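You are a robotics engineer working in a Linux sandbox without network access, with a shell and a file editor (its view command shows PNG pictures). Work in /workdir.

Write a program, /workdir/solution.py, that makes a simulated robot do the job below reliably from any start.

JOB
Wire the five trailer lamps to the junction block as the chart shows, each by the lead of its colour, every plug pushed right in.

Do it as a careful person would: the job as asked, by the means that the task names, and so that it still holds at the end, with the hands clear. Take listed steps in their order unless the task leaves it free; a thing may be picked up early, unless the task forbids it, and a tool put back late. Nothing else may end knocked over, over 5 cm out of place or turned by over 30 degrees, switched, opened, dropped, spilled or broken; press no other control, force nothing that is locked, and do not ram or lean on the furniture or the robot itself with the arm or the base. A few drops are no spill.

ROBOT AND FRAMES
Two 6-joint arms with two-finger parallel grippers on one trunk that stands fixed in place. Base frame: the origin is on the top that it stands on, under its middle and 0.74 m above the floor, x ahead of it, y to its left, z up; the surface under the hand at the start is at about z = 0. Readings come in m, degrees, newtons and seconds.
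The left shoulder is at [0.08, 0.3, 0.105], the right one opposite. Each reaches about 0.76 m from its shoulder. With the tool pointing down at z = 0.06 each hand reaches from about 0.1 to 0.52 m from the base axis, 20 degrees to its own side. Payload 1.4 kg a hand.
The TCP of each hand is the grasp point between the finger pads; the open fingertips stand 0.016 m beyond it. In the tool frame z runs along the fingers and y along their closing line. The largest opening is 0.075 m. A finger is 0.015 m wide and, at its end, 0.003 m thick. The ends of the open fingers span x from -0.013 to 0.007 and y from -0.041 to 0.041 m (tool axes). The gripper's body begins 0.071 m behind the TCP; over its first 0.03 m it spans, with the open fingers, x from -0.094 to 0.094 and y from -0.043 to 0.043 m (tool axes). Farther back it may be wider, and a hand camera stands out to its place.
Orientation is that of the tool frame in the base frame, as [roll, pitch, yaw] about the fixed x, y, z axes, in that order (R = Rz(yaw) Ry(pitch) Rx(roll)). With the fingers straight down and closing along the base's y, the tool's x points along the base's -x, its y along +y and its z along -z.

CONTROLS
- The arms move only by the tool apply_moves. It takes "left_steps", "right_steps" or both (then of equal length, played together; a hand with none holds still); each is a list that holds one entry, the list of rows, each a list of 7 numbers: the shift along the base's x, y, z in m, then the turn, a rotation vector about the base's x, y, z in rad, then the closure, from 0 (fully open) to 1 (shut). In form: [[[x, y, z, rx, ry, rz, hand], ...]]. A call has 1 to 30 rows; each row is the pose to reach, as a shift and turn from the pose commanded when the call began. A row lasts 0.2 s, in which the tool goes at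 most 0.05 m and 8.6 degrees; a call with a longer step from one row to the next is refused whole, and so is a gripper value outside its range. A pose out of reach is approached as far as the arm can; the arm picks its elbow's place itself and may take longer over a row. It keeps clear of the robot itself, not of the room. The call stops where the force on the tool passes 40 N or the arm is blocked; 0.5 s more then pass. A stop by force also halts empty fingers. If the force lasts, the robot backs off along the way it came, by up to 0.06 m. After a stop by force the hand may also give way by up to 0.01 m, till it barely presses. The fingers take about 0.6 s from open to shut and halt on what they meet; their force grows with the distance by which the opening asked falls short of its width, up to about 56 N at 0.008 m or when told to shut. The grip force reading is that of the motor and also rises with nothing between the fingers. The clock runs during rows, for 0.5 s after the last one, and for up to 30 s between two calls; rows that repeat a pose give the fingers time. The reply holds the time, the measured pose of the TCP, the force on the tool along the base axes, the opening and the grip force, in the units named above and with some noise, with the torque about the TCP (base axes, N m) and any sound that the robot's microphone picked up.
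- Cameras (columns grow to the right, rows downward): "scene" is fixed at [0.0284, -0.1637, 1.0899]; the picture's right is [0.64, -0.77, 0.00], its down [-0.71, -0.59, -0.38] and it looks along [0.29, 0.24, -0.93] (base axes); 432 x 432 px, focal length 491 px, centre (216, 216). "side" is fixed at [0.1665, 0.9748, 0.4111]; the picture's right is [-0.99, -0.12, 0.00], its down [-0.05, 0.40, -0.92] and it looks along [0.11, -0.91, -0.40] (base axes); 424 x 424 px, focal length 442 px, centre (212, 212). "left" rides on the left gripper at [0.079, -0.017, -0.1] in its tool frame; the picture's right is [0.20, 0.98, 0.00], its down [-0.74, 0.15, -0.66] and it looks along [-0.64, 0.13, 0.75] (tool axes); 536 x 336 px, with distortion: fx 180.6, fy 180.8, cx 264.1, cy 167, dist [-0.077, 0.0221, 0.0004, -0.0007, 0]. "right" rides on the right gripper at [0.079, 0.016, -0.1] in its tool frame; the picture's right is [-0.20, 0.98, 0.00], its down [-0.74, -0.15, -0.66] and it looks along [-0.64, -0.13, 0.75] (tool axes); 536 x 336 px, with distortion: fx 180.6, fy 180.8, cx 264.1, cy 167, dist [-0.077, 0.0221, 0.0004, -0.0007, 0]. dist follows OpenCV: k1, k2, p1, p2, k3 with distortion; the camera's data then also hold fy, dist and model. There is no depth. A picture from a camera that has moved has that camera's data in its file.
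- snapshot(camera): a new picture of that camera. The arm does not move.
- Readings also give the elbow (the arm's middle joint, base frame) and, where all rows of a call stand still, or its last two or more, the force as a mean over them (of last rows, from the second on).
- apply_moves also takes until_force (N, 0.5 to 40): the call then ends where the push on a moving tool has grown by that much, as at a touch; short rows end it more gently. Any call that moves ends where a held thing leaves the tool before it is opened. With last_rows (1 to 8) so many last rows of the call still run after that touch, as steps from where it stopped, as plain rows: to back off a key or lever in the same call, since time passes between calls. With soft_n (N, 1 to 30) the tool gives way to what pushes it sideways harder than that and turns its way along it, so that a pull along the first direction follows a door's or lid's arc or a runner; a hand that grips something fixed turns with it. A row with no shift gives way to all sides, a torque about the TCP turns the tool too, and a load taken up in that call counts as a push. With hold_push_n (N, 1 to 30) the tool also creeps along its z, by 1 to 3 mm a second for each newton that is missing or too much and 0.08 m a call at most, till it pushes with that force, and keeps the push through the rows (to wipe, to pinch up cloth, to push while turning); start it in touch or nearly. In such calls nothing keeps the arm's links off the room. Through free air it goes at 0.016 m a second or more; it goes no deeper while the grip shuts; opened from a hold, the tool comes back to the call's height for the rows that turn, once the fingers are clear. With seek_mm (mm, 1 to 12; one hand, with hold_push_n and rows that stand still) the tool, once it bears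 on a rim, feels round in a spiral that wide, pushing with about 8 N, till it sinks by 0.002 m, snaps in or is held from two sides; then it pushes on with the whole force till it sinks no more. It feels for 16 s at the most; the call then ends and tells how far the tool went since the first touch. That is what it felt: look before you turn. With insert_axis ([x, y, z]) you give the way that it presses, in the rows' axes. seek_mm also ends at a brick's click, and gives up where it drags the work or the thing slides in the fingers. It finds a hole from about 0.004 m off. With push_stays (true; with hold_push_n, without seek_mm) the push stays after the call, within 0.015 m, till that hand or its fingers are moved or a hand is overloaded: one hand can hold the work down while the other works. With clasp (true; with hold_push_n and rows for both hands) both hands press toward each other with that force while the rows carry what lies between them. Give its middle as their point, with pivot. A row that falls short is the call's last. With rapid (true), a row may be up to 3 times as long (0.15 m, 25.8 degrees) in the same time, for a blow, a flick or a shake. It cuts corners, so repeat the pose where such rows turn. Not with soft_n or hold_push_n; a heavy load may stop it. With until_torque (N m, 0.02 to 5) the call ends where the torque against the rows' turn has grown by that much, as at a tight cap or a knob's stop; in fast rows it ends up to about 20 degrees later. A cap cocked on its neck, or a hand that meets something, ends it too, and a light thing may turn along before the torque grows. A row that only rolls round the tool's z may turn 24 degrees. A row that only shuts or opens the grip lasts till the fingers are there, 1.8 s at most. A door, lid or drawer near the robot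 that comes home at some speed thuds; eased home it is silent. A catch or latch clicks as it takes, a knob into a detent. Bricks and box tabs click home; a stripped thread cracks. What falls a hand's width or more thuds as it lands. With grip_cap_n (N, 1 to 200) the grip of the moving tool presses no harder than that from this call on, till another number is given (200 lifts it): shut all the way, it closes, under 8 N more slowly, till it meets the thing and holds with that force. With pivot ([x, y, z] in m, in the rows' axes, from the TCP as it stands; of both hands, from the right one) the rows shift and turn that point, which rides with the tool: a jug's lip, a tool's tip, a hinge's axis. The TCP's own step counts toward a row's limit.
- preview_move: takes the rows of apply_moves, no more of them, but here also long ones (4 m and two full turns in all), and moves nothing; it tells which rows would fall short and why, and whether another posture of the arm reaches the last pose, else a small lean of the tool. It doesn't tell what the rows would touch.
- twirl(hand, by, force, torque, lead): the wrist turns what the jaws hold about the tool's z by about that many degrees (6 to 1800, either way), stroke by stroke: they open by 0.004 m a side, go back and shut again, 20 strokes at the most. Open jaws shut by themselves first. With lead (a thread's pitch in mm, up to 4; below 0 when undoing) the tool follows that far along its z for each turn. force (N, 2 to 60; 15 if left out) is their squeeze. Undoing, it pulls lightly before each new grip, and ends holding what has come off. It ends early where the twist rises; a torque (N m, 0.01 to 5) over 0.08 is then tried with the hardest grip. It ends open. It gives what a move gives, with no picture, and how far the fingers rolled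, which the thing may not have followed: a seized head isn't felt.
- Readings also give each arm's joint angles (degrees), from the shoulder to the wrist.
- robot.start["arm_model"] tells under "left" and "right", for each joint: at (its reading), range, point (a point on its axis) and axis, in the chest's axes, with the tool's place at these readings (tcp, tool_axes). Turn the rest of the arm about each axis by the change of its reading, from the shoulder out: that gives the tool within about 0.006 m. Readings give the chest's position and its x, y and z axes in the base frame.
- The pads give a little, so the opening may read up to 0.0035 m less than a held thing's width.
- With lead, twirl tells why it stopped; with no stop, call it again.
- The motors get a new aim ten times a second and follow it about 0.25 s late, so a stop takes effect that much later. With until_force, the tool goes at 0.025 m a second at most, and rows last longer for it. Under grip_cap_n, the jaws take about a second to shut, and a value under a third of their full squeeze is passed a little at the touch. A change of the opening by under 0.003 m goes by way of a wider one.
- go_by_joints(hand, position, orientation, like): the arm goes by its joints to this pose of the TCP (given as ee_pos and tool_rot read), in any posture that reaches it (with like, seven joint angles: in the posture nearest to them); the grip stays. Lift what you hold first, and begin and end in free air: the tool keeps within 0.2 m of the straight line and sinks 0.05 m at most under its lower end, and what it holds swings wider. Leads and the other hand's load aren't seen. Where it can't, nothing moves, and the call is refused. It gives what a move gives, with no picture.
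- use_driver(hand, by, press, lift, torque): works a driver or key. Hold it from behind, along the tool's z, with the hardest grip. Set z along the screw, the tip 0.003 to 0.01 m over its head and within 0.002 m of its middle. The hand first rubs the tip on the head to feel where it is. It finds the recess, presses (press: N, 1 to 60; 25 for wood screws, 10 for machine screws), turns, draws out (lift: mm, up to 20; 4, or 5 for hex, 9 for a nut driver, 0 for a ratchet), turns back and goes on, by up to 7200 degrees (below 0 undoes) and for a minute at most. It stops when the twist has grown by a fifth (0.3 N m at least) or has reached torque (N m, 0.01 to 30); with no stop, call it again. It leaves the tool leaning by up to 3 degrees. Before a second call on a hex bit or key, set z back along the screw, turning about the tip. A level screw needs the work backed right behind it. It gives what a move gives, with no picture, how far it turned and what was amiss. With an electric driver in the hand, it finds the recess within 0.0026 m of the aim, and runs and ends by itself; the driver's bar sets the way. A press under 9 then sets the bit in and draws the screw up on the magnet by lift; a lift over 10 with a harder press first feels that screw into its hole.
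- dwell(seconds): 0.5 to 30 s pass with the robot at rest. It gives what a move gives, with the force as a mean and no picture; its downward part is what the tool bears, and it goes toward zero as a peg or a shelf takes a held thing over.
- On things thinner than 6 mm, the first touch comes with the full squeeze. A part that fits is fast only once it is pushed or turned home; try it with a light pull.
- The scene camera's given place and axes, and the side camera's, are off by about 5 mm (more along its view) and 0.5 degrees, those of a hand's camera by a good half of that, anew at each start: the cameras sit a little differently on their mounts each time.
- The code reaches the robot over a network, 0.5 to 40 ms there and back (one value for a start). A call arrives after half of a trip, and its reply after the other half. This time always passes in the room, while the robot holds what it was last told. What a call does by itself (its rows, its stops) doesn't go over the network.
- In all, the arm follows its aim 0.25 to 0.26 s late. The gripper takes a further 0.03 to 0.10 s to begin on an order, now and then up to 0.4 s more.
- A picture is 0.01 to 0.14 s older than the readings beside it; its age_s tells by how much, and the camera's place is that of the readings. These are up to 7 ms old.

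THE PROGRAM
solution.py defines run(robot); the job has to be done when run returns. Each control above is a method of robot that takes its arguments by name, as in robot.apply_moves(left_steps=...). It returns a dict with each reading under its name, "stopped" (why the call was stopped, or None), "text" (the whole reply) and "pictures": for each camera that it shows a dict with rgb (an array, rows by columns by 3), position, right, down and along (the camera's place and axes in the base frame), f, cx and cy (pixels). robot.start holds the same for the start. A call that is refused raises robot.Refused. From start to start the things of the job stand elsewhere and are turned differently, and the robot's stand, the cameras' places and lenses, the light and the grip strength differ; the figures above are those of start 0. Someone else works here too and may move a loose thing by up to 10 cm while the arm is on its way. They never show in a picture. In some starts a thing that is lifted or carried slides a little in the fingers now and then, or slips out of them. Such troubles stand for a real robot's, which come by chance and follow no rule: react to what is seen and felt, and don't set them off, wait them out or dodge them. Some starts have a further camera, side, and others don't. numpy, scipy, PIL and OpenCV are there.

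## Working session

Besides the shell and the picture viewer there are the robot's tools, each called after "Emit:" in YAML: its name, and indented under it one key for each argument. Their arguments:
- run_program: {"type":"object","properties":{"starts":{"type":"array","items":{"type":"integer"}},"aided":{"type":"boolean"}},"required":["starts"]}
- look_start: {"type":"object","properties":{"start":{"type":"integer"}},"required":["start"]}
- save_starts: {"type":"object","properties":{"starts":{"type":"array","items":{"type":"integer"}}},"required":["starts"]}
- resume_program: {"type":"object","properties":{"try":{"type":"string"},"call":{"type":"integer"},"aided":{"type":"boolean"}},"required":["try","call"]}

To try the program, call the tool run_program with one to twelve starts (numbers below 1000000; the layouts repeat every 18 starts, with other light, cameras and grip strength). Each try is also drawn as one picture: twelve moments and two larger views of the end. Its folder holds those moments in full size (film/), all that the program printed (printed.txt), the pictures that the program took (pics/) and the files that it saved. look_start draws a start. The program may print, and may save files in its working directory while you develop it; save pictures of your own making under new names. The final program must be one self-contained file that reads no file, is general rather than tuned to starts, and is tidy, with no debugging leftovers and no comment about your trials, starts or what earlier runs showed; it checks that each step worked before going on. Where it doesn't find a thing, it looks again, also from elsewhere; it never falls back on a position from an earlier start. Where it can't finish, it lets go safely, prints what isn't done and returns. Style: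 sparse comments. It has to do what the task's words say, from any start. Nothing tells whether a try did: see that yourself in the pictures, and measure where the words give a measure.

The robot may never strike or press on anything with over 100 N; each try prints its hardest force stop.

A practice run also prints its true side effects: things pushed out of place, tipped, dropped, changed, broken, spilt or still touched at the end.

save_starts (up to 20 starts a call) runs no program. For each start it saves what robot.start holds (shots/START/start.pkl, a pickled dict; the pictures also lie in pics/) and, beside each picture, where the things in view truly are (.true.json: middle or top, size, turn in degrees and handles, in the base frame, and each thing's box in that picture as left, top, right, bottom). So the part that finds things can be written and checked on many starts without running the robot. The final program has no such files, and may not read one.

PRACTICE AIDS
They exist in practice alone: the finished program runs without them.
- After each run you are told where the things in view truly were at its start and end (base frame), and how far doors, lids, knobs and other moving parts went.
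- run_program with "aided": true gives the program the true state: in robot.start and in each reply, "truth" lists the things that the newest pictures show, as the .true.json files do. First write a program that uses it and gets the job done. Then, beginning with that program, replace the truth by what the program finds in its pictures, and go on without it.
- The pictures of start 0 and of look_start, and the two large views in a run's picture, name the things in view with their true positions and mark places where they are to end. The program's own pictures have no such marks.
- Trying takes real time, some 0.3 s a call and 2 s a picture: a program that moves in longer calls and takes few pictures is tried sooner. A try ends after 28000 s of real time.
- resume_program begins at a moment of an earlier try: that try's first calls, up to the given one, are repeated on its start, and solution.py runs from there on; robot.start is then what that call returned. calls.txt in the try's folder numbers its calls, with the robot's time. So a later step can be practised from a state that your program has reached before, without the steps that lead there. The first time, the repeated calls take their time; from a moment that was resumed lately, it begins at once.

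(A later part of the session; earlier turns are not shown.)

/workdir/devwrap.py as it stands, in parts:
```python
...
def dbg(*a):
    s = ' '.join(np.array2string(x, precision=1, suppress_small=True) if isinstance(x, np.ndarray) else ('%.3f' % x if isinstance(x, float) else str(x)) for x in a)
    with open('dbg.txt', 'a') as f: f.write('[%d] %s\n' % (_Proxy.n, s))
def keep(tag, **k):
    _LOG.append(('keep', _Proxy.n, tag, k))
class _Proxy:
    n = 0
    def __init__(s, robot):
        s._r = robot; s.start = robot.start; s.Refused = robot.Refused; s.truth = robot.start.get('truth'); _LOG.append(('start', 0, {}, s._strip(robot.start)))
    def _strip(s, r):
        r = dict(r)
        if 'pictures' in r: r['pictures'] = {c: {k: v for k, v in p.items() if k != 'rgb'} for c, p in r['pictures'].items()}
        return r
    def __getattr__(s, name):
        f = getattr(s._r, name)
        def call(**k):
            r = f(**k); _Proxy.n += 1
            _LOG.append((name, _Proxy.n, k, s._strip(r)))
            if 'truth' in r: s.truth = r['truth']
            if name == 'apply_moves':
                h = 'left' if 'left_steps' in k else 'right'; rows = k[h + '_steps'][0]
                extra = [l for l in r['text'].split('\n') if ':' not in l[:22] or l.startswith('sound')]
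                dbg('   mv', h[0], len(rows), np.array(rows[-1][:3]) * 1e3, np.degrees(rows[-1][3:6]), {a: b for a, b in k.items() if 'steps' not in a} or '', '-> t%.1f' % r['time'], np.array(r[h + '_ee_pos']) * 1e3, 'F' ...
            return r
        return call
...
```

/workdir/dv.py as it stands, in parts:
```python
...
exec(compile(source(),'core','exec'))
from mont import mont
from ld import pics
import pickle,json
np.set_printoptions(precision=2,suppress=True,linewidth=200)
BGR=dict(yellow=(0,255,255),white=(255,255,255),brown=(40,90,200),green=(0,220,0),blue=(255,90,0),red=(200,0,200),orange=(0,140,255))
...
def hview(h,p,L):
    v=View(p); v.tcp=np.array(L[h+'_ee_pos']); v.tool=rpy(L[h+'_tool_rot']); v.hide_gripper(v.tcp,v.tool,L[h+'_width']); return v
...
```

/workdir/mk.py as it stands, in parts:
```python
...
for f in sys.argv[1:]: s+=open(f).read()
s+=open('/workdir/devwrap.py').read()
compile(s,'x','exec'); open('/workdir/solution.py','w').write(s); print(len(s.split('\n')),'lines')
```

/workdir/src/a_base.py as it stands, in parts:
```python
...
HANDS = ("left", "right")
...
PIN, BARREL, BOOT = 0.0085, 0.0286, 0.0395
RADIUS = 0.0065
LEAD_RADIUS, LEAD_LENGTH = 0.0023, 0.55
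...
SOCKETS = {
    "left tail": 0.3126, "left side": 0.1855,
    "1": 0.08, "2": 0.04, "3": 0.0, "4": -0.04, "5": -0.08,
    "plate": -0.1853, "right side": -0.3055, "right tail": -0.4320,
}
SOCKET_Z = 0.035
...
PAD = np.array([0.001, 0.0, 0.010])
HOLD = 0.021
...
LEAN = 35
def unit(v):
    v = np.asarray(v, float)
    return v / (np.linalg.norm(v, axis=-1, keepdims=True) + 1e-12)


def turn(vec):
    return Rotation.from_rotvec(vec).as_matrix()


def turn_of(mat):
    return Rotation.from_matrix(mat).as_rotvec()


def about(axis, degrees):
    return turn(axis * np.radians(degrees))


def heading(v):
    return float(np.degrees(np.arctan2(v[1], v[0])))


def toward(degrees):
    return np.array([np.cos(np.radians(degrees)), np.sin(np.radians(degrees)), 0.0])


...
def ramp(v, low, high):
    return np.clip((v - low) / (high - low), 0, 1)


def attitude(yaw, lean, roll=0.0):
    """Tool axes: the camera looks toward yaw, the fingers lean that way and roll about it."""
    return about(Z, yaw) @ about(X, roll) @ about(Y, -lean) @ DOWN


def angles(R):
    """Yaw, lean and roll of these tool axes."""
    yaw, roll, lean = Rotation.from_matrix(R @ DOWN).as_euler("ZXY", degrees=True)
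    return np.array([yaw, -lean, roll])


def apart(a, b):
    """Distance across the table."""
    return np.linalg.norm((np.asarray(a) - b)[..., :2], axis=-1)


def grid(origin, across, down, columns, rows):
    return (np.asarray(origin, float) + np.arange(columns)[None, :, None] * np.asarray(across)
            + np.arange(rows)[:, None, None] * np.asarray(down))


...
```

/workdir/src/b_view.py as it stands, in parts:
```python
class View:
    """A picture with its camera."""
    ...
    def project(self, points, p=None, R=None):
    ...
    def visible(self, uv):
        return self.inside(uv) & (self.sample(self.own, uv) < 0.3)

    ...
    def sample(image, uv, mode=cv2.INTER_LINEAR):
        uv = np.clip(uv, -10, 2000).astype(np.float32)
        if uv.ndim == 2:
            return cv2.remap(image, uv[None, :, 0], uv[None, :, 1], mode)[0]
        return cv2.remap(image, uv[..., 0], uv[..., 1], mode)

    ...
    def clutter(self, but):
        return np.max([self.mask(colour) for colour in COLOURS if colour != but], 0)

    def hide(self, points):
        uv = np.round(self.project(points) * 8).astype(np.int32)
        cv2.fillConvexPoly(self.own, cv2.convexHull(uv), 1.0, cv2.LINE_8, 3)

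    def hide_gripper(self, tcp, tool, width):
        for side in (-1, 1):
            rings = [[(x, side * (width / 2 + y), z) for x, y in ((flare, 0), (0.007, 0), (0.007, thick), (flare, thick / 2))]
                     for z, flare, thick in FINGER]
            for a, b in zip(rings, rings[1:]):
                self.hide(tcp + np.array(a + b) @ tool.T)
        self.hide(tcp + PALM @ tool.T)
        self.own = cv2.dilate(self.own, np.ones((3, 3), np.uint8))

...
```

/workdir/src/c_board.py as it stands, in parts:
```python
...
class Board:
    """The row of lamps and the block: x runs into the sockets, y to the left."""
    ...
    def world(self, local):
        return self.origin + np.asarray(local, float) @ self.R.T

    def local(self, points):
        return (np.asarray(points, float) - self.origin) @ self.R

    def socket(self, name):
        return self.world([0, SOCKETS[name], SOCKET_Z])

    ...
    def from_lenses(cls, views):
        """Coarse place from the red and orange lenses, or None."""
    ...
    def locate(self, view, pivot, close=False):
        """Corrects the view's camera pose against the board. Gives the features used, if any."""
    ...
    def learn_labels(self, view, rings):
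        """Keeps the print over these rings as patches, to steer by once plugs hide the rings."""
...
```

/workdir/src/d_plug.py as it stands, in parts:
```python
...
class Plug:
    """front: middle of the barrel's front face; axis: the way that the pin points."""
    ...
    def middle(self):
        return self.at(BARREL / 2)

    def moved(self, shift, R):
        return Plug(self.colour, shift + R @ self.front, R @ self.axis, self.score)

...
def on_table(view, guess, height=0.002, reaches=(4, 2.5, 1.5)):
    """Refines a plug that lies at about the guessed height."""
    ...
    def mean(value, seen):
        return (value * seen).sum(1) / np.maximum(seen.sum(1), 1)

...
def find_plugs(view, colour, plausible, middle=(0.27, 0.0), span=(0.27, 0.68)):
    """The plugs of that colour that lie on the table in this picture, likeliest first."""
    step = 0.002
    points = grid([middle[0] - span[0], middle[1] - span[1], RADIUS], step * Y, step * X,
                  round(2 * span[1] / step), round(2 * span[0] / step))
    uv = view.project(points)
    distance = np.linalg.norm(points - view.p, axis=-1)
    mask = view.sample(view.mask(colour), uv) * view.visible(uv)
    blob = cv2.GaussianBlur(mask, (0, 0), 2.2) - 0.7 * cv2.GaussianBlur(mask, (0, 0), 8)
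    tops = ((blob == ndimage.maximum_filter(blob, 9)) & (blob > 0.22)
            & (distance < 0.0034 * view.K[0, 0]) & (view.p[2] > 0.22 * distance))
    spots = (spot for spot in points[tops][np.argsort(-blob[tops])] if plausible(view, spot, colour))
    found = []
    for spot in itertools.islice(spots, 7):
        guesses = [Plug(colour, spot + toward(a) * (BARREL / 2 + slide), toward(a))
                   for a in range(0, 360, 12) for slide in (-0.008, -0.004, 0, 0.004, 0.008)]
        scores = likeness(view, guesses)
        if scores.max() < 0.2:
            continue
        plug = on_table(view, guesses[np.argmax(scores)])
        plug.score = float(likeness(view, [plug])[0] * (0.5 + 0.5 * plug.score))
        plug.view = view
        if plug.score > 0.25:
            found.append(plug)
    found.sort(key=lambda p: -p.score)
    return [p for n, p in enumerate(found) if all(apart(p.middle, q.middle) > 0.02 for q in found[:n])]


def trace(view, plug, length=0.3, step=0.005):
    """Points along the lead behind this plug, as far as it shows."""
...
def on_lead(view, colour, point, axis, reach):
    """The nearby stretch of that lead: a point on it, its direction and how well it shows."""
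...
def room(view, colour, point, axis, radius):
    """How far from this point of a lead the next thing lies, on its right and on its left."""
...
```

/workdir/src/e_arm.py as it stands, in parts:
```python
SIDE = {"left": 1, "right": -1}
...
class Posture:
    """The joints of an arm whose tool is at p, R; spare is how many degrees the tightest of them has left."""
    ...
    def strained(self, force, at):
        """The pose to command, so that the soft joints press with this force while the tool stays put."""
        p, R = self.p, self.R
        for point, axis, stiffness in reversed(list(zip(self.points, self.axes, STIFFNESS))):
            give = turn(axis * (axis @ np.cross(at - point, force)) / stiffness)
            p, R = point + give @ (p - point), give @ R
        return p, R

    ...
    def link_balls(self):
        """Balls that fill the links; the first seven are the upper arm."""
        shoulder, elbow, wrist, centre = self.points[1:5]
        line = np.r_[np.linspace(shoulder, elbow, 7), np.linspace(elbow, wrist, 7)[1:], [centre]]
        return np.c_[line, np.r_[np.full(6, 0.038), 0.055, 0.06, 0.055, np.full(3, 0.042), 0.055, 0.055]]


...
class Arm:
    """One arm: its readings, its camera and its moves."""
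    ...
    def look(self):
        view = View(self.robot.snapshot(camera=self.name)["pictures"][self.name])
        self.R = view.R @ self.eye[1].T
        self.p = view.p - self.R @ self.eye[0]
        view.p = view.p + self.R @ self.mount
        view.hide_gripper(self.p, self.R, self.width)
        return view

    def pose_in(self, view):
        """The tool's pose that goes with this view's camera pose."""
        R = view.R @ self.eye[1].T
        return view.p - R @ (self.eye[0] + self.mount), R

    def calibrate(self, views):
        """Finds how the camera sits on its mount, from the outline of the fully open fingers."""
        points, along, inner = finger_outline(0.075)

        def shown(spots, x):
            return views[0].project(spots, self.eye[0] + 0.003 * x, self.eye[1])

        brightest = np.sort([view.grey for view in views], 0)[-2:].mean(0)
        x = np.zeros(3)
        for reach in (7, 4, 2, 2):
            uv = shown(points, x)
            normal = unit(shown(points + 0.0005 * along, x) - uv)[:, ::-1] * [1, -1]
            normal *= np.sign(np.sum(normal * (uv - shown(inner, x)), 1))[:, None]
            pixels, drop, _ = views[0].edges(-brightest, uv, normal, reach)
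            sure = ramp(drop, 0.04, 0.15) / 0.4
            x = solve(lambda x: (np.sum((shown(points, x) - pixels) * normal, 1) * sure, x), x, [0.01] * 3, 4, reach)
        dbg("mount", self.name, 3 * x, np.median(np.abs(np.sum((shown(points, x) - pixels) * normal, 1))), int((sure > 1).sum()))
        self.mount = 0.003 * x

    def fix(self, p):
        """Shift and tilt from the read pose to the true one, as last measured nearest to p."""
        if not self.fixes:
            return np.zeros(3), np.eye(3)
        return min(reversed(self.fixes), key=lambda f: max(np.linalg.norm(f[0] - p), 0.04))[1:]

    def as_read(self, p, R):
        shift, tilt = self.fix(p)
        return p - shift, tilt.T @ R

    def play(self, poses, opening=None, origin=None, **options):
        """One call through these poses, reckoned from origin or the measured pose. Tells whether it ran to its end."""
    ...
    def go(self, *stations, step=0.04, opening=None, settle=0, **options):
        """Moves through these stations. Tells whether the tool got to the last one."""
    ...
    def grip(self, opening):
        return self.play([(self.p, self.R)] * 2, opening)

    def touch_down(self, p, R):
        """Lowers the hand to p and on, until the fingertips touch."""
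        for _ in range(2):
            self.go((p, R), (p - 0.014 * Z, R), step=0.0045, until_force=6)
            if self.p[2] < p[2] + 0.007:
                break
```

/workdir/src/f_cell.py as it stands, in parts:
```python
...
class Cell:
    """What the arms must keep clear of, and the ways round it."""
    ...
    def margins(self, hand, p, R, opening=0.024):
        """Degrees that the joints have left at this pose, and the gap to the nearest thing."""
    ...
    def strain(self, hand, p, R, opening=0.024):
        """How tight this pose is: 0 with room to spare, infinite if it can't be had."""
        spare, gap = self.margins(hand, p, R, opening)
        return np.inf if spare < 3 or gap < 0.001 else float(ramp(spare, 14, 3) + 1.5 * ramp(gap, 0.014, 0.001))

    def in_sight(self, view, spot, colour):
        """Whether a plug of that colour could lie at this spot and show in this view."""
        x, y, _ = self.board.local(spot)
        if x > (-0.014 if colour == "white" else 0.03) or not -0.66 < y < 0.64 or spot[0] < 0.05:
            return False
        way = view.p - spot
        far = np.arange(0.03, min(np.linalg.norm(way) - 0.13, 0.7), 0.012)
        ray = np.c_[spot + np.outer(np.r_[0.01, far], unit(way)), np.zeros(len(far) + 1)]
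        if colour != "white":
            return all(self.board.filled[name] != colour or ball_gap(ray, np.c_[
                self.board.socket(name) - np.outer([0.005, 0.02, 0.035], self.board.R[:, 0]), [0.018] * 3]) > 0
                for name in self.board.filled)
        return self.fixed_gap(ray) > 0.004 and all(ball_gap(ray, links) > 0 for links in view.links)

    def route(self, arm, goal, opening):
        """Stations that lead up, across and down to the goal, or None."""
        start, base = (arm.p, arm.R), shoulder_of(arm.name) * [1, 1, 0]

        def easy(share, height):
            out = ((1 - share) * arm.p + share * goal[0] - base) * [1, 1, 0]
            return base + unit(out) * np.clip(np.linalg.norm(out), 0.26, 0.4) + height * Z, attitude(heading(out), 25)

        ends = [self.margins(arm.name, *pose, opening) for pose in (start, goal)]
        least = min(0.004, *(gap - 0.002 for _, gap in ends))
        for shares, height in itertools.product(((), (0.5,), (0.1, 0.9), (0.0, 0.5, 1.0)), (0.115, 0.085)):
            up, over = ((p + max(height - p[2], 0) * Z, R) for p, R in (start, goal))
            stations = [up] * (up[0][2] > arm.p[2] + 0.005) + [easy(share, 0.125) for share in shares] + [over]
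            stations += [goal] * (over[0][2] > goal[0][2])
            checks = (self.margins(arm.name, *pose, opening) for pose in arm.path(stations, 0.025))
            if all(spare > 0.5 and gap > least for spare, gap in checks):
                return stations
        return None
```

```bash
cd /workdir; python3 - <<'E'
s=open('src/f_cell.py').read()
a=s.index("    def in_sight("); b=s.index("    def route(")
s=s[:a]+'''    def screen(self, view):
        """Marks where the arms, the post and the plugs that are home hide the table."""
        balls = [Posture(hand, arm.p, arm.R).link_balls() for hand, arm in self.arms.items()] + [[(0, 0, 0.02, 0.065)]]
        balls += [[(*self.board.world([-back, SOCKETS[name], SOCKET_Z]), 0.012) for back in (0.005, 0.018, 0.031)]
                  for name in self.board.filled]
        for ball in np.concatenate(balls):
            view.hide_ball(ball[:3], ball[3])
        return view

    def on_bench(self, spot, colour):
        x, y, _ = self.board.local(spot)
        return x < (-0.014 if colour == "white" else 0.03) and -0.66 < y < 0.64 and spot[0] > 0.05

'''+s[b:]
open('src/f_cell.py','w').write(s)
s=open('src/d_plug.py').read()
s=s.replace("plausible(view, spot, colour)","plausible(spot, colour)")
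open('src/d_plug.py','w').write(s)
s=open('src/b_view.py').read()
s=s.replace('''    def hide_gripper(''','''    def hide_ball(self, centre, radius):
        across = unit(np.cross(centre - self.p, self.R[:, 1]))
        rim = centre + radius * np.array([turn(unit(centre - self.p) * a) @ across for a in np.arange(12) * np.pi / 6])
        if (unit(rim - self.p) @ self.R[:, 2]).min() > 0.15:
            self.hide(rim)

    def hide_gripper(''')
open('src/b_view.py','w').write(s)
s=open('src/e_arm.py').read()
s=s.replace("brightest = np.sort([view.grey for view in views], 0)[-2:].mean(0)","brightest = np.max([view.grey for view in views], 0)")
open('src/e_arm.py','w').write(s)
E
cat > src/g_plan.py <<'E'


class Grasp:
    """A way to take a lead, so far behind its plug's front, and where to bring it."""

    def __init__(self, hand, plug, behind, point, axis, flip=0, lean=LEAN, roll=0):
        self.hand, self.plug, self.behind, self.point, self.axis = hand, plug, behind, point, axis
        self.flip, self.lean, self.roll = flip, lean, roll
        self.on_plug = behind < BARREL
        self.radius = RADIUS if self.on_plug else LEAD_RADIUS
        self.cost, self.forced, self.socket, self.rest = 0.0, False, None, None

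    def pose(self, point=None, axis=None):
        """The tool's pose with its pads at this point of the lead and its tips on the table."""
        point, axis = (self.point, self.axis) if point is None else (point, axis)
        R = attitude(heading(axis) + self.flip, self.lean, self.roll)
        rise = RADIUS - self.radius + 0.012 * abs(np.sin(np.radians(self.roll)))
        return point + rise * Z - R @ PAD, R


class Planner:
    """Chooses which plug to take next, with which hand, and where to lay it if it must be taken anew."""

    def __init__(self, cell):
        self.cell, self.board = cell, cell.board
        self.setbacks = []

    def note(self, grasp, point=None):
        self.setbacks.append((grasp.plug.colour, grasp.hand, grasp.point if point is None else point))

    def failures(self, colour, hand, point):
        return sum(c == colour and apart(p, point) < 0.017 and h in (hand, None) for c, h, p in self.setbacks)

    def home_pose(self, name, roll):
        R = attitude(self.board.yaw, LEAN, roll)
        return self.board.socket(name) - HOLD * self.board.R[:, 0] - R @ PAD, R

    def entry(self, hand, name):
        """Cost and roll of the easiest way for that hand to push a plug into that socket."""
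        options = []
        for roll in (0, 10, -10, 20, -20, 28, -28):
            p, R = self.home_pose(name, roll)
            posture = Posture(hand, p, R)
            pressed = Posture(hand, *posture.strained(28 * self.board.R[:, 0], self.board.socket(name)))
            spare = min(posture.spare, pressed.spare, Posture(hand, p + [-0.04, 0, 0.08], R).spare)
            options.append((np.inf if spare < 5 else abs(roll) / 30 + ramp(spare, 20, 5), roll))
        return min(options)

    def rate(self, grasp, point=None, axis=None):
        p, R = grasp.pose(point, axis)
        cost = self.cell.strain(grasp.hand, p, R) + abs(grasp.roll) / 40
        return cost if cost == np.inf or Posture(grasp.hand, p + 0.07 * Z, R).spare > 2 else np.inf

    def direct(self, plug, name, entries):
        """The best grasp from which this plug can go straight into that socket, or None."""
        point, best = plug.at(HOLD) * [1, 1, 0] + RADIUS * Z, None
        for hand in HANDS:
            extra = entries[hand, name][0]
            for roll in (0, 9, -9, 17, -17):
                if extra + abs(roll) / 40 >= (best.cost if best else np.inf):
                    break
                grasp = Grasp(hand, plug, HOLD, point, plug.axis, roll=roll)
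                grasp.cost = extra + self.rate(grasp) + 2 * self.failures(plug.colour, hand, point)
                if grasp.cost < (best.cost if best else np.inf):
                    grasp.socket, best = name, grasp
        return best

    def handles(self, plug):
        """Grasps by which this plug, or the lead behind it, can be moved; the best first."""
        line = trace(plug.view, plug)
        spots = [(HOLD, plug.at(HOLD), plug.axis)]
        spots += [(BOOT + 0.005 * (k + 1), line[k], unit(line[k - 3] - line[k + 3])) for k in range(3, len(line) - 3, 3)]
        grasps = []
        for behind, point, axis in spots:
            radius = RADIUS if behind < BARREL else LEAD_RADIUS
            cost = 8 * behind + 0.6 * (behind > BARREL) + 2 * ramp(
                room(plug.view, plug.colour, point, axis, radius).min() - radius, 0.010, 0.003)
            for hand, flip in itertools.product(HANDS, (0, 180)):
                options = [Grasp(hand, plug, behind, point * [1, 1, 0] + radius * Z, axis, flip, lean, roll)
                           for lean, roll in ((5, 0), (20, 0), (10, 14), (10, -14))]
                for grasp in options:
                    grasp.cost = (cost + self.rate(grasp) + grasp.lean / 100
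                                  + 2.5 * self.failures(plug.colour, hand, point))
                grasps.append(min(options, key=lambda g: g.cost))
        return sorted((g for g in grasps if g.cost < np.inf), key=lambda g: g.cost), line

    def clearance(self, views, colour, points):
        """How far each of these points is from the nearest lead of another colour."""
        table = grid([0, -0.7, LEAD_RADIUS], 0.003 * Y, 0.003 * X, 467, 170)
        taken = np.zeros(table.shape[:2], bool)
        for view in views:
            uv = view.project(table)
            sharp = np.linalg.norm(table - view.p, axis=-1) < 0.003 * view.K[0, 0]
            taken |= (view.sample(view.clutter(colour), uv) > 0.35) & view.visible(uv) & sharp
        free = ndimage.distance_transform_edt(~taken).astype(np.float32) * 0.003
        return View.sample(free, (points[..., 1::-1] + [0.7, 0]) / 0.003)

    def resting_place(self, grasp, line, name, entries, views):
        """Where to bring the gripped point, so that the plug is then easy to take for that socket."""
        plug = grasp.plug
        spots = grid([0.16, -0.5, grasp.radius], 0.02 * Y, 0.02 * X, 52, 14).reshape(-1, 3)
        if grasp.on_plug:
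            yaws = np.repeat(np.arange(-100, 101, 20), len(spots))
            spots = np.tile(spots, (11, 1))
            axes = np.array([toward(a) for a in yaws])
            ends = spots
            source = line[-1] if len(line) else plug.at(0.2)
            cost = 0.5 * (1 - np.sum(axes * unit(spots - source), 1)) + np.abs(yaws) / 300
        else:
            axes = unit((plug.middle - spots) * [1, 1, 0])
            ends = spots + axes * (grasp.behind - HOLD)
            cost = np.where(apart(spots, plug.middle) > grasp.behind + 0.035, 0.0, np.inf)
        free = self.clearance(views, plug.colour, np.stack([ends - 0.01 * axes, ends, ends + 0.02 * axes], 1)).min(1)
        cost += 3 * apart(spots, grasp.point) + 2.5 * ramp(free, 0.035, 0.008)
        cost += 2 * ramp(self.board.local(ends)[:, 0], -0.1, -0.05) + 2 * apart(ends, self.board.socket(name))
        cost[(self.board.local(spots)[:, 0] > -0.05) | (apart(ends, plug.at(HOLD)) < 0.03)] = np.inf
        for other, colour in self.board.filled.items():
            if colour == plug.colour:
                cost[apart(spots, self.board.socket(other)) > LEAD_LENGTH - grasp.behind - 0.05] = np.inf
        fallback = None
        for k in np.argsort(cost)[:400]:
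            if cost[k] == np.inf:
                break
            if self.rate(grasp, spots[k], axes[k]) > 0.6:
                continue
            laid = [Plug(plug.colour, ends[k] + HOLD * way, way) for way in (about(Z, a) @ axes[k] for a in (0, 15, -15))]
            if all((self.direct(p, name, entries) or grasp).socket for p in laid):
                return spots[k], axes[k], cost[k]
            if fallback is None and apart(ends[k], [0.28, 0, 0]) < apart(plug.middle, [0.28, 0, 0]) - 0.06:
                fallback = spots[k], axes[k], cost[k] + 3
        return fallback

    def relay(self, plug, name, entries, views):
        grasps, line = self.handles(plug)
        best = None
        for grasp in grasps[:8]:
            if best and grasp.cost + 1 > best.cost:
                break
            found = self.resting_place(grasp, line, name, entries, views)
            if found:
                grasp.rest, grasp.cost = found[:2], grasp.cost + found[2]
                best = grasp if best is None or grasp.cost < best.cost else best
        return best

    def choose(self, plugs, open_sockets, views):
        """The next grasp, or None. Plugs near the board go first, before leads are laid over them."""
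        entries = {(hand, name): self.entry(hand, name) for hand in HANDS for names in open_sockets.values() for name in names}
        options = []
        for plug in plugs:
            names = sorted(open_sockets[plug.colour], key=lambda name: -SOCKETS[name])
            mates = [p for p in plugs if p.colour == plug.colour and p is not plug]
            leftmost = plug.middle[1] > mates[0].middle[1] if mates else plug.axis[1] > 0
            name = names[0 if leftmost else -1]
            order = -8 * self.board.local(plug.middle)[0] + 2 * ramp(plug.score, 0.6, 0.3)
            for other in plugs:
                x, y, _ = self.board.local(other.middle)
                order += (other is not plug) * ramp(x, -0.15, -0.1) * ramp(abs(y - SOCKETS[name]), 0.1, 0.05)
            tight = room(plug.view, plug.colour, plug.at(HOLD), plug.axis, RADIUS).min()
            grasp = self.direct(plug, name, entries)
            if grasp and grasp.cost < 3.5 and not self.failures(plug.colour, None, grasp.point):
                options.append((order + 0.5 * grasp.cost + 1.5 * ramp(tight, 0.016, 0.009), plug, name, grasp))
            options.append((order + 2.5 + 0.5 * sum(c == plug.colour for c, _, _ in self.setbacks), plug, name, None))
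        dbg("options", " ".join("%s>%s%s:%.1f" % (p.colour[:2], n, "" if g else "(relay)", c) for c, p, n, g in sorted(options, key=lambda o: o[0])[:6]))
        for _, plug, name, grasp in sorted(options, key=lambda option: option[0]):
            grasp = grasp or self.relay(plug, name, entries, views)
            if grasp:
                grasp.entry = entries[grasp.hand, name][1]
                return grasp
        return None
E
cat > src/k_job.py <<'E'


WIRING = {"yellow": ["1", "left tail"], "white": ["2", "plate"], "brown": ["3", "left side"],
          "green": ["4", "right tail"], "blue": ["5", "right side"]}
PARK = {hand: (np.array([0.2, 0.4 * SIDE[hand], 0.15]), attitude(0, 3)) for hand in HANDS}
# Offsets (left, up) tried in turn when the pin doesn't find its socket.
SEARCH = ((0, 0), (0, 0.003), (0, -0.003), (0.003, 0), (-0.003, 0), (0, 0.006), (0, -0.006))


class Job:
    def __init__(self, robot):
        self.robot = robot
        self.arms = {hand: Arm(robot, hand) for hand in HANDS}
        self.cameras = [name for name in robot.start["pictures"] if name not in HANDS]
        self.board = self.cell = self.planner = None
        self.wiring, self.plugs, self.views = {}, [], []

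    def open_sockets(self):
        return {colour: [name for name in names if name not in self.board.filled] for colour, names in self.wiring.items()}

    def travel(self, arm, goal, opening=None, step=0.045):
        stations = self.cell.route(arm, goal, arm.opening if opening is None else max(opening, arm.opening))
        dbg("travel", arm.name, "NO ROUTE" if stations is None else len(stations))
        return stations is not None and arm.go(*stations, step=step, opening=opening, settle=1)

    def park(self, arm):
        if np.linalg.norm(arm.p - PARK[arm.name][0]) < 0.02:
            return
        if not self.travel(arm, PARK[arm.name], 0.03):
            arm.shift(max(0.13 - arm.p[2], 0.02) * Z)
            if not self.travel(arm, PARK[arm.name], 0.03):
                arm.go(PARK[arm.name], opening=0.03)

    def sight(self, arm, close=False):
        """A picture with its camera set right against the board, and the features that did it."""
        view = arm.look()
        shift, tilt = arm.fix(arm.p)
        view.p, view.R = arm.p + shift + tilt @ (view.p - arm.p), tilt @ view.R
        features = self.board.locate(view, arm.p + shift, close)
        if features:
            p, R = arm.pose_in(view)
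            arm.fixes.append((arm.p, p - arm.p, R @ arm.R.T))
        dbg("sight", close, [k if isinstance(k, str) else "_" + k[0] for k in features], arm.fix(arm.p)[0] * 1e3, np.degrees(turn_of(arm.fix(arm.p)[1])))
        return view, features

    def survey(self):
        self.board = Board.from_lenses([View(picture) for picture in self.robot.start["pictures"].values()])
        self.cell = Cell(self.board, self.arms)
        self.planner = Planner(self.cell)
        dbg("board", self.board.origin * 1e3, self.board.yaw)
        for arm in self.arms.values():
            first = View(self.robot.start["pictures"][arm.name])
            self.travel(arm, PARK[arm.name], 0.075)
            arm.calibrate([first, arm.look()])
        for hand, stops in (("left", (0.0, 0.14, 0.28)), ("right", (-0.08, -0.24, -0.39))):
            arm = self.arms[hand]
            for y in stops:
                pose = arm.as_read(self.board.world([-0.07, y, 0.1]), attitude(self.board.yaw, LEAN))
                if self.travel(arm, pose):
                    view, features = self.sight(arm)
                    rings = [name for name in features if name in SOCKETS]
                    if len(rings) >= 3:
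                        self.board.learn_labels(view, rings)
            self.park(arm)
        self.wiring = WIRING

    def overview(self):
        """Looks for the loose plugs with every camera."""
        self.views = [self.cell.screen(View(self.robot.snapshot(camera=name)["pictures"][name])) for name in self.cameras]
        for arm in self.arms.values():
            view = arm.look()
            self.board.locate(view, arm.p)
            self.views.append(self.cell.screen(view))
        self.gather(self.views)

    def gather(self, views):
        plugs = []
        for colour, names in self.open_sockets().items():
            if not names:
                continue
            found = [plug for view in views for plug in find_plugs(view, colour, self.cell.on_bench)]
            for plug in self.plugs:
                if plug.colour == colour:
                    plug.score *= 0.7
                    found.append(plug)
            found.sort(key=lambda p: 100 * np.linalg.norm(p.middle - p.view.p) / p.view.K[0, 0] - p.score)
            best = [p for n, p in enumerate(found) if all(apart(p.middle, q.middle) > 0.04 for q in found[:n])]
            plugs += [p for p in best if p.score > 0.3][:len(names)]
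        self.plugs = plugs
        dbg("plugs", " ".join("%s(%.0f,%.0f|%.0f|%.2f)" % (p.colour[:2], *(p.at(0.0155)[:2] * 1e3), heading(p.axis), p.score) for p in plugs))

    def refind(self, view, grasp, point, axis, reach):
        """The gripping point and direction as this close view shows them, and the plug; or None."""
        colour = grasp.plug.colour
        if not grasp.on_plug:
            point, axis, shown = on_lead(view, colour, point, axis, min(reach, 0.025))
            return (point, axis, None) if shown > 0.4 else None
        found = [p for p in find_plugs(view, colour, lambda spot, _: True, point, (reach, reach))
                 if p.score > 0.35 and p.axis @ axis > 0.5]
        if not found:
            return None
        plug = on_table(view, found[0], 0.005)
        keep("plug", front=plug.front, axis=plug.axis, colour=colour)
        dbg("refind", plug.at(0.0155) * 1e3, heading(plug.axis), found[0].score, plug.score, "true", truth(colour, plug.middle))
        return plug.at(HOLD), unit(plug.axis * [1, 1, 0]), plug

    def pick(self, grasp):
        """Takes hold of the lead. Gives the plug in the tool's frame, or None."""
        arm, colour = self.arms[grasp.hand], grasp.plug.colour
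        p, R = grasp.pose()
        hover = p - arm.fix(p)[0] + 0.08 * Z - 0.015 * toward(angles(R)[0]) * grasp.lean / LEAN
        hover = hover - 0.012 * ramp(self.board.local(p)[0], -0.07, -0.04) * self.board.R[:, 0]
        if not self.travel(arm, (hover, R), 0.03):
            return self.planner.note(grasp)
        point, axis = grasp.point - arm.fix(p)[0] * [1, 1, 0], grasp.axis
        for reach, height in ((0.05, 0.032), (0.03, 0.0)):
            view = arm.look()
            found = self.refind(view, grasp, point, axis, reach)
            if found is None:
                dbg("LOST")
                self.plugs.remove(grasp.plug)
                return self.planner.note(grasp)
            point, axis, plug = found
            free = room(view, colour, point, axis, grasp.radius)
            dbg("room", free * 1e3)
            if free.min() < grasp.radius + 0.0045 and not grasp.forced:
                dbg("CROWDED")
                self.planner.setbacks.append((colour, None, grasp.point))
                return None
            pads = np.clip(free - 0.005, grasp.radius + 0.0015, grasp.radius + (0.005 if grasp.roll else 0.008))
            p, R = grasp.pose(point + (pads[1] - pads[0]) / 2 * np.cross(Z, axis), axis)
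            if Posture(arm.name, p, R).spare < 1 or (height and not arm.go((p + height * Z, R), opening=pads.sum(), settle=1)):
                dbg("UNREACHABLE")
                return self.planner.note(grasp)
        arm.opening = pads.sum()
        arm.go((p + 0.018 * Z, R), step=0.01)
        arm.touch_down(p, R)
        if plug:
            plug = self.between_fingers(arm, plug, p[2])
            miss = (plug.at(HOLD) - arm.p - arm.R @ PAD) @ axis
            if abs(miss) > 0.0035:
                p = arm.p + miss * axis
                arm.go((arm.p + 0.005 * Z, R), (p + 0.005 * Z, R), step=0.005)
                arm.touch_down(p, R)
                plug = self.between_fingers(arm, plug, p[2])
        sink = (arm.opening / 2 - grasp.radius) * abs(np.sin(np.radians(grasp.roll)))
        arm.play([(arm.p - (sink - 0.0003) * Z, arm.R)] * 2, 0.0)
        if not (0.0108 < arm.width < 0.0136 if grasp.on_plug else 0.001 < arm.width < 0.006):
            dbg("BAD WIDTH", arm.width * 1e3)
            self.let_go(arm)
            return self.planner.note(grasp)
        if not plug:
            return grasp.plug
        held = plug.moved(-arm.R.T @ arm.p, arm.R.T)
        level = arm.R.T @ np.cross(Z, axis)
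        return Plug(colour, held.front - level * held.front[1] / level[1], held.axis - level * held.axis[1] / level[1])

    @staticmethod
    def between_fingers(arm, plug, expected):
        """The plug once more, now that the fingertips have told how high the table is."""
        drop = arm.p[2] - expected
        view = arm.look()
        ray = plug.middle - view.p
        guess = plug.moved(np.clip(drop, -0.004, 0.004) * 0.5 * ray / ray[2], np.eye(3))
        plug = on_table(view, guess, 0.0012)
        keep("plug", front=plug.front, axis=plug.axis, colour=plug.colour)
        dbg("down", drop * 1e3, "rel", about(Z, -heading(plug.axis)) @ (plug.at(HOLD) - arm.p - arm.R @ PAD) * 1e3, plug.score, "true", truth(plug.colour, plug.middle))
        return plug

    def let_go(self, arm):
        arm.grip(max(arm.width + 0.011, 0.016))
        arm.shift(0.045 * Z - 0.01 * toward(angles(arm.R)[0]), step=0.015, settle=1)

    def lift(self, arm, grasp):
        """Draws the lead back from under whatever lies across it, and raises it."""
        back = -0.012 * grasp.axis
        arm.go((arm.p + back + 0.008 * Z, arm.R), (arm.p + 1.5 * back + 0.05 * Z, arm.R), step=0.017)
        return arm.width > grasp.radius * 0.4

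    def lay_down(self, arm, grasp):
        p, R = grasp.pose(*grasp.rest)
        p = p - arm.fix(p)[0] * [1, 1, 0]
        if self.travel(arm, (p + 0.03 * Z, R), step=0.03):
            arm.touch_down(p, R)
        else:
            arm.touch_down(arm.p * [1, 1, 0] + p[2] * Z, arm.R)
        self.let_go(arm)

    def press(self, arm, held, home):
        """Slides the pin in and pushes along it. Tells whether it snapped home."""
        arm.go(home, step=0.003)
        heard = arm.reply["text"]
        posture = Posture(arm.name, *home)
        axis, at = home[1] @ held.axis, home[0] + home[1] @ held.front
        origin, reached = home, 0
        dbg("touch: short", (home[0] - arm.p) @ axis * 1e3, "off", (arm.p - home[0]) * 1e3)
        for force in (20, 28):
            if "snap" in heard:
                break
            poses = [posture.strained(f * axis, at) for f in np.linspace(reached, force, 6)[1:]]
            ran = arm.play(poses + poses[-1:], origin=origin)
            heard += arm.reply["text"]
            dbg("push", force, "short", (home[0] - arm.p) @ axis * 1e3, "off", (arm.p - home[0]) * 1e3, np.degrees(turn_of(arm.R @ home[1].T)), "snap" in heard)
            if not ran:
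                return "snap" in heard
            origin, reached = poses[-1], force
        arm.play([posture.strained(f * axis, at) for f in np.linspace(reached, 0, 6)[1:]], origin=origin)
        dbg("relaxed: short", (home[0] - arm.p) @ axis * 1e3, "off", (arm.p - home[0]) * 1e3)
        return "snap" in heard + arm.reply["text"]

    def insert(self, arm, held, name, roll):
        """Carries the held plug to that socket and pushes it home. Tells whether it is."""
        board = self.board
        R = attitude(board.yaw, LEAN, roll)
        R = turn(np.cross(R @ held.axis, board.R[:, 0])) @ R

        def pose(gap, left=0.0, up=0.0):
            return board.world([-gap, SOCKETS[name] + left, SOCKET_Z + up]) - R @ held.front, R

        aside = 0.0 if name.isdigit() else 0.036 * np.sign(0.3 * SIDE[arm.name] - board.socket(name)[1])
        if not self.travel(arm, arm.as_read(*pose(0.04, aside, 0.012)), step=0.03):
            return False
        if not self.sight(arm)[1]:
            return False
        for left, up in SEARCH:
            for _ in range(3):
                if arm.width < 0.01:
                    return False
                arm.go(arm.as_read(*pose(PIN + 0.006, left, up)), step=0.012, settle=1)
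                view, _ = self.sight(arm, close=True)
                miss = board.local(held.moved(*arm.pose_in(view)).at(-PIN)) - [0, SOCKETS[name] + left, SOCKET_Z + up]
                keep("held", front=held.front, axis=held.axis, colour=held.colour, p=view.p, R=view.R, tool=arm.pose_in(view), name=name)
                dbg("aim", miss * 1e3, "true", truth(held.colour, arm.p))
                if np.linalg.norm(miss[1:]) < 0.0012:
                    break
            if self.press(arm, held, arm.as_read(*pose(0.0, left, up))):
                return True
            arm.shift(-0.012 * board.R[:, 0], step=0.006)
        return False

    def carry_out(self, grasp):
        arm = self.arms[grasp.hand]
        dbg("GRASP", grasp.plug.colour, grasp.hand, "behind", grasp.behind, grasp.point * 1e3, heading(grasp.axis), "flip", grasp.flip, "lean", grasp.lean, "roll", grasp.roll, "->", grasp.socket or (grasp.rest[0] * 1e3, heading(grasp.rest[1])), "entry", grasp.entry, "cost", float(grasp.cost))
        held = self.pick(grasp)
        if held:
            self.plugs = [p for p in self.plugs if p.colour != held.colour]
            if not self.lift(arm, grasp):
                dbg("SLIPPED")
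            elif grasp.rest:
                self.lay_down(arm, grasp)
            else:
                keep("ref", n=arm.look() and 0, front=held.front, axis=held.axis, colour=held.colour)
                dbg("held", attitude(0, LEAN) @ held.front * 1e3, attitude(0, LEAN) @ held.axis * 57.3, "true", truth(held.colour, arm.p))
                if self.insert(arm, held, grasp.socket, grasp.entry):
                    self.let_go(arm)
                    self.board.filled[grasp.socket] = held.colour
                    self.planner.setbacks = []
                    view, _ = self.sight(arm, close=True)
                    keep("seat", colour=held.colour, p=view.p, R=view.R, name=grasp.socket)
                    dbg("HOME", grasp.socket, held.colour, "true", truth(held.colour, arm.p))
                else:
                    dbg("NOT IN")
                    grasp.rest = self.board.socket(grasp.socket) * [1, 1, 0] - 0.11 * X + RADIUS * Z, X
                    grasp.roll = grasp.entry / 2
                    self.lay_down(arm, grasp)
        self.park(arm)

    def work(self):
        self.survey()
        for _ in range(24):
            if len(self.board.filled) == len(SOCKETS):
                break
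            self.overview()
            grasp = self.planner.choose(self.plugs, self.open_sockets(), self.views)
            if grasp is None:
                dbg("NOTHING TO DO")
                break
            self.carry_out(grasp)
        keep("board", origin=self.board.origin, yaw=self.board.yaw, labels=self.board.labels)
        print("home:", len(self.board.filled))


def run(robot):
    Job(robot).work()
E
python3 - <<'E'
s=open('/workdir/devwrap.py').read()
s=s.replace("class _Proxy:","""def truth(colour, near):
    T = [t for t in (_Proxy.me.truth or []) if t['name'] == colour + ' plug']
    if not T: return None
    t = min(T, key=lambda t: np.linalg.norm(np.array(t['centre']) - near))
    return '(%.0f %.0f %.0f) tilt %s' % (*(np.array(t['centre']) * 1e3), t['tilt'])
class _Proxy:""").replace("        s._r = robot;","        _Proxy.me = s; s._r = robot;")
s=s.replace("r['stopped'] or '', r.get('sound', '') or '')","(r['stopped'] or '')[:75], r.get('heard', '') or '')").replace("[%d] %s\\n' % (_Proxy.n, s)","[%d] %s\\n' % (_Proxy.n, ' '.join(s.split(' ')).replace('   ', ' ').replace('  ', ' '))")
s=s.replace("def keep(tag, **k):","def keep(tag, **k):")
open('/workdir/devwrap.py','w').write(s)
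s=open('/workdir/dv.py').read()
s=s.replace("from mont import mont","from mont import mont\ndef dbg(*a): print(*a)\ndef keep(*a,**k): pass\ndef truth(*a): return None")
open('/workdir/dv.py','w').write(s)
E
cat > t9.py <<'E'
from dv import *
import time,sys
class Fake:
    def __init__(s,i): s.start=pickle.load(open(f'shots/{i}/start.pkl','rb'))
for i in map(int,sys.argv[1:]):
    r=Fake(i); J=Job(r); t=time.time()
    J.board=Board.from_lenses([View(p) for p in r.start['pictures'].values()]); J.cell=Cell(J.board,J.arms); J.planner=Planner(J.cell); J.wiring=WIRING
    J.views=[J.cell.screen(View(p) if c not in HANDS else hview(c,p,r.start)) for c,p in r.start['pictures'].items()]
    for h,a in J.arms.items():
        a.calibrate([View(r.start['pictures'][h])]); print('route to park',J.cell.route(a,PARK[h],0.075) is not None, J.cell.margins(h,*PARK[h]))
        a.p,a.R=PARK[h]; a.opening=0.03
    J.gather(J.views); print('t',time.time()-t)
    ent={(h,n):J.planner.entry(h,n) for h in HANDS for n in SOCKETS}
    print({k[0][0]+':'+k[1]:(round(float(v[0]),1),v[1]) for k,v in ent.items() if v[0]<99})
    for p in J.plugs:
        names=sorted(WIRING[p.colour],key=lambda n:-SOCKETS[n]); n=names[0 if p.axis[1]>0 else 1]; t=time.time()
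        g=J.planner.direct(p,n,ent) or J.planner.relay(p,n,ent,J.views)
        if g is None: print(p.colour,n,'NONE'); continue
        a=J.arms[g.hand]; q,R=g.pose(); rt=J.cell.route(a,(q+0.08*Z,R),0.03); a.p,a.R=q+0.05*Z,R
        goal=J.planner.home_pose(n,ent[g.hand,n][1]) if g.socket else g.pose(*g.rest); rt2=J.cell.route(a,(goal[0]+[-0.04*bool(g.socket),0,0.02],goal[1]),0.013); a.p,a.R=PARK[g.hand]
        print(' ',p.colour,n,p.middle[:2],g.hand,'b %.3f'%g.behind,g.flip,g.lean,g.roll,'cost %.1f'%g.cost,g.rest and (g.rest[0][:2],round(heading(g.rest[1]))),'routes',rt and len(rt),rt2 and len(rt2),'%.1fs'%(time.time()-t))
E
python3 t9.py 0 8 13 16
```

```text
mount left [-1.01  2.23  3.48] 0.23823115878002427 36Traceback (most recent call last):
  File "/workdir/t9.py", line 10, in <module>
    a.calibrate([View(r.start['pictures'][h])]); print('route to park',J.cell.route(a,PARK[h],0.075) is not None, J.cell.margins(h,*PARK[h]))
                                                                       ~~~~~~~~~~~~^^^^^^^^^^^^^^^^^
  File "core", line 839, in route
TypeError: can't multiply sequence by non-int of type 'numpy.bool'
```

```bash
cd /workdir && ls && wc -l src/*.py && cat mk.py devwrap.py
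```

```text
ba.py
ba2.py
col1.py
devwrap.py
dv.py
geo.py
ld.py
lib0.py
mk.py
mont.py
obs.pkl
pics
ring1.py
runs
sh.py
shots
solution.py
src
start0
t1.py
t2.py
t3.py
t4.py
t5.py
t6.py
t7.py
t8.py
t9.py
v
x1.py
x2.py
  107 src/a_base.py
  117 src/b_view.py
  174 src/c_board.py
  181 src/d_plug.py
  185 src/e_arm.py
   80 src/f_cell.py
  169 src/g_plan.py
  284 src/k_job.py
 1297 total
import sys,glob
s=''.join(open(f).read() for f in sorted(glob.glob('/workdir/src/[a-y]_*.py')))
for f in sys.argv[1:]: s+=open(f).read()
s+=open('/workdir/devwrap.py').read()
compile(s,'x','exec'); open('/workdir/solution.py','w').write(s); print(len(s.split('\n')),'lines')


import pickle as _pk, time as _tm, traceback as _tb
_LOG = []
_T0 = _tm.time()
def dbg(*a):
    s = ' '.join(np.array2string(x, precision=1, suppress_small=True) if isinstance(x, np.ndarray) else ('%.3f' % x if isinstance(x, float) else str(x)) for x in a)
    with open('dbg.txt', 'a') as f: f.write('[%d] %s\n' % (_Proxy.n, ' '.join(s.split(' ')).replace('   ', ' ').replace('  ', ' ')))
def keep(tag, **k):
    _LOG.append(('keep', _Proxy.n, tag, k))
def truth(colour, near):
    T = [t for t in (_Proxy.me.truth or []) if t['name'] == colour + ' plug']
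    if not T: return None
    t = min(T, key=lambda t: np.linalg.norm(np.array(t['centre']) - near))
    return '(%.0f %.0f %.0f) tilt %s' % (*(np.array(t['centre']) * 1e3), t['tilt'])
class _Proxy:
    n = 0
    def __init__(s, robot):
        _Proxy.me = s; s._r = robot; s.start = robot.start; s.Refused = robot.Refused; s.truth = robot.start.get('truth'); _LOG.append(('start', 0, {}, s._strip(robot.start)))
    def _strip(s, r):
        r = dict(r)
        if 'pictures' in r: r['pictures'] = {c: {k: v for k, v in p.items() if k != 'rgb'} for c, p in r['pictures'].items()}
        return r
    def __getattr__(s, name):
        f = getattr(s._r, name)
        def call(**k):
            r = f(**k); _Proxy.n += 1
            _LOG.append((name, _Proxy.n, k, s._strip(r)))
            if 'truth' in r: s.truth = r['truth']
            if name == 'apply_moves':
                h = 'left' if 'left_steps' in k else 'right'; rows = k[h + '_steps'][0]
                extra = [l for l in r['text'].split('\n') if ':' not in l[:22] or l.startswith('sound')]
                dbg('   mv', h[0], len(rows), np.array(rows[-1][:3]) * 1e3, np.degrees(rows[-1][3:6]), {a: b for a, b in k.items() if 'steps' not in a} or '', '-> t%.1f' % r['time'], np.array(r[h + '_ee_pos']) * 1e3, 'F', np.array(r[h + '_ft_force']), 'w%.1f' % (r[h + '_width'] * 1e3), (r['stopped'] or '')[:75], r.get('heard', '') or '')
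            return r
        return call
_run = run
def run(robot):
    try:
        _run(_Proxy(robot))
    except Exception:
        dbg(_tb.format_exc()); print(_tb.format_exc()[-600:])
    finally:
        dbg('real', _tm.time() - _T0)
        _pk.dump(_LOG, open('log.pkl', 'wb'))
```

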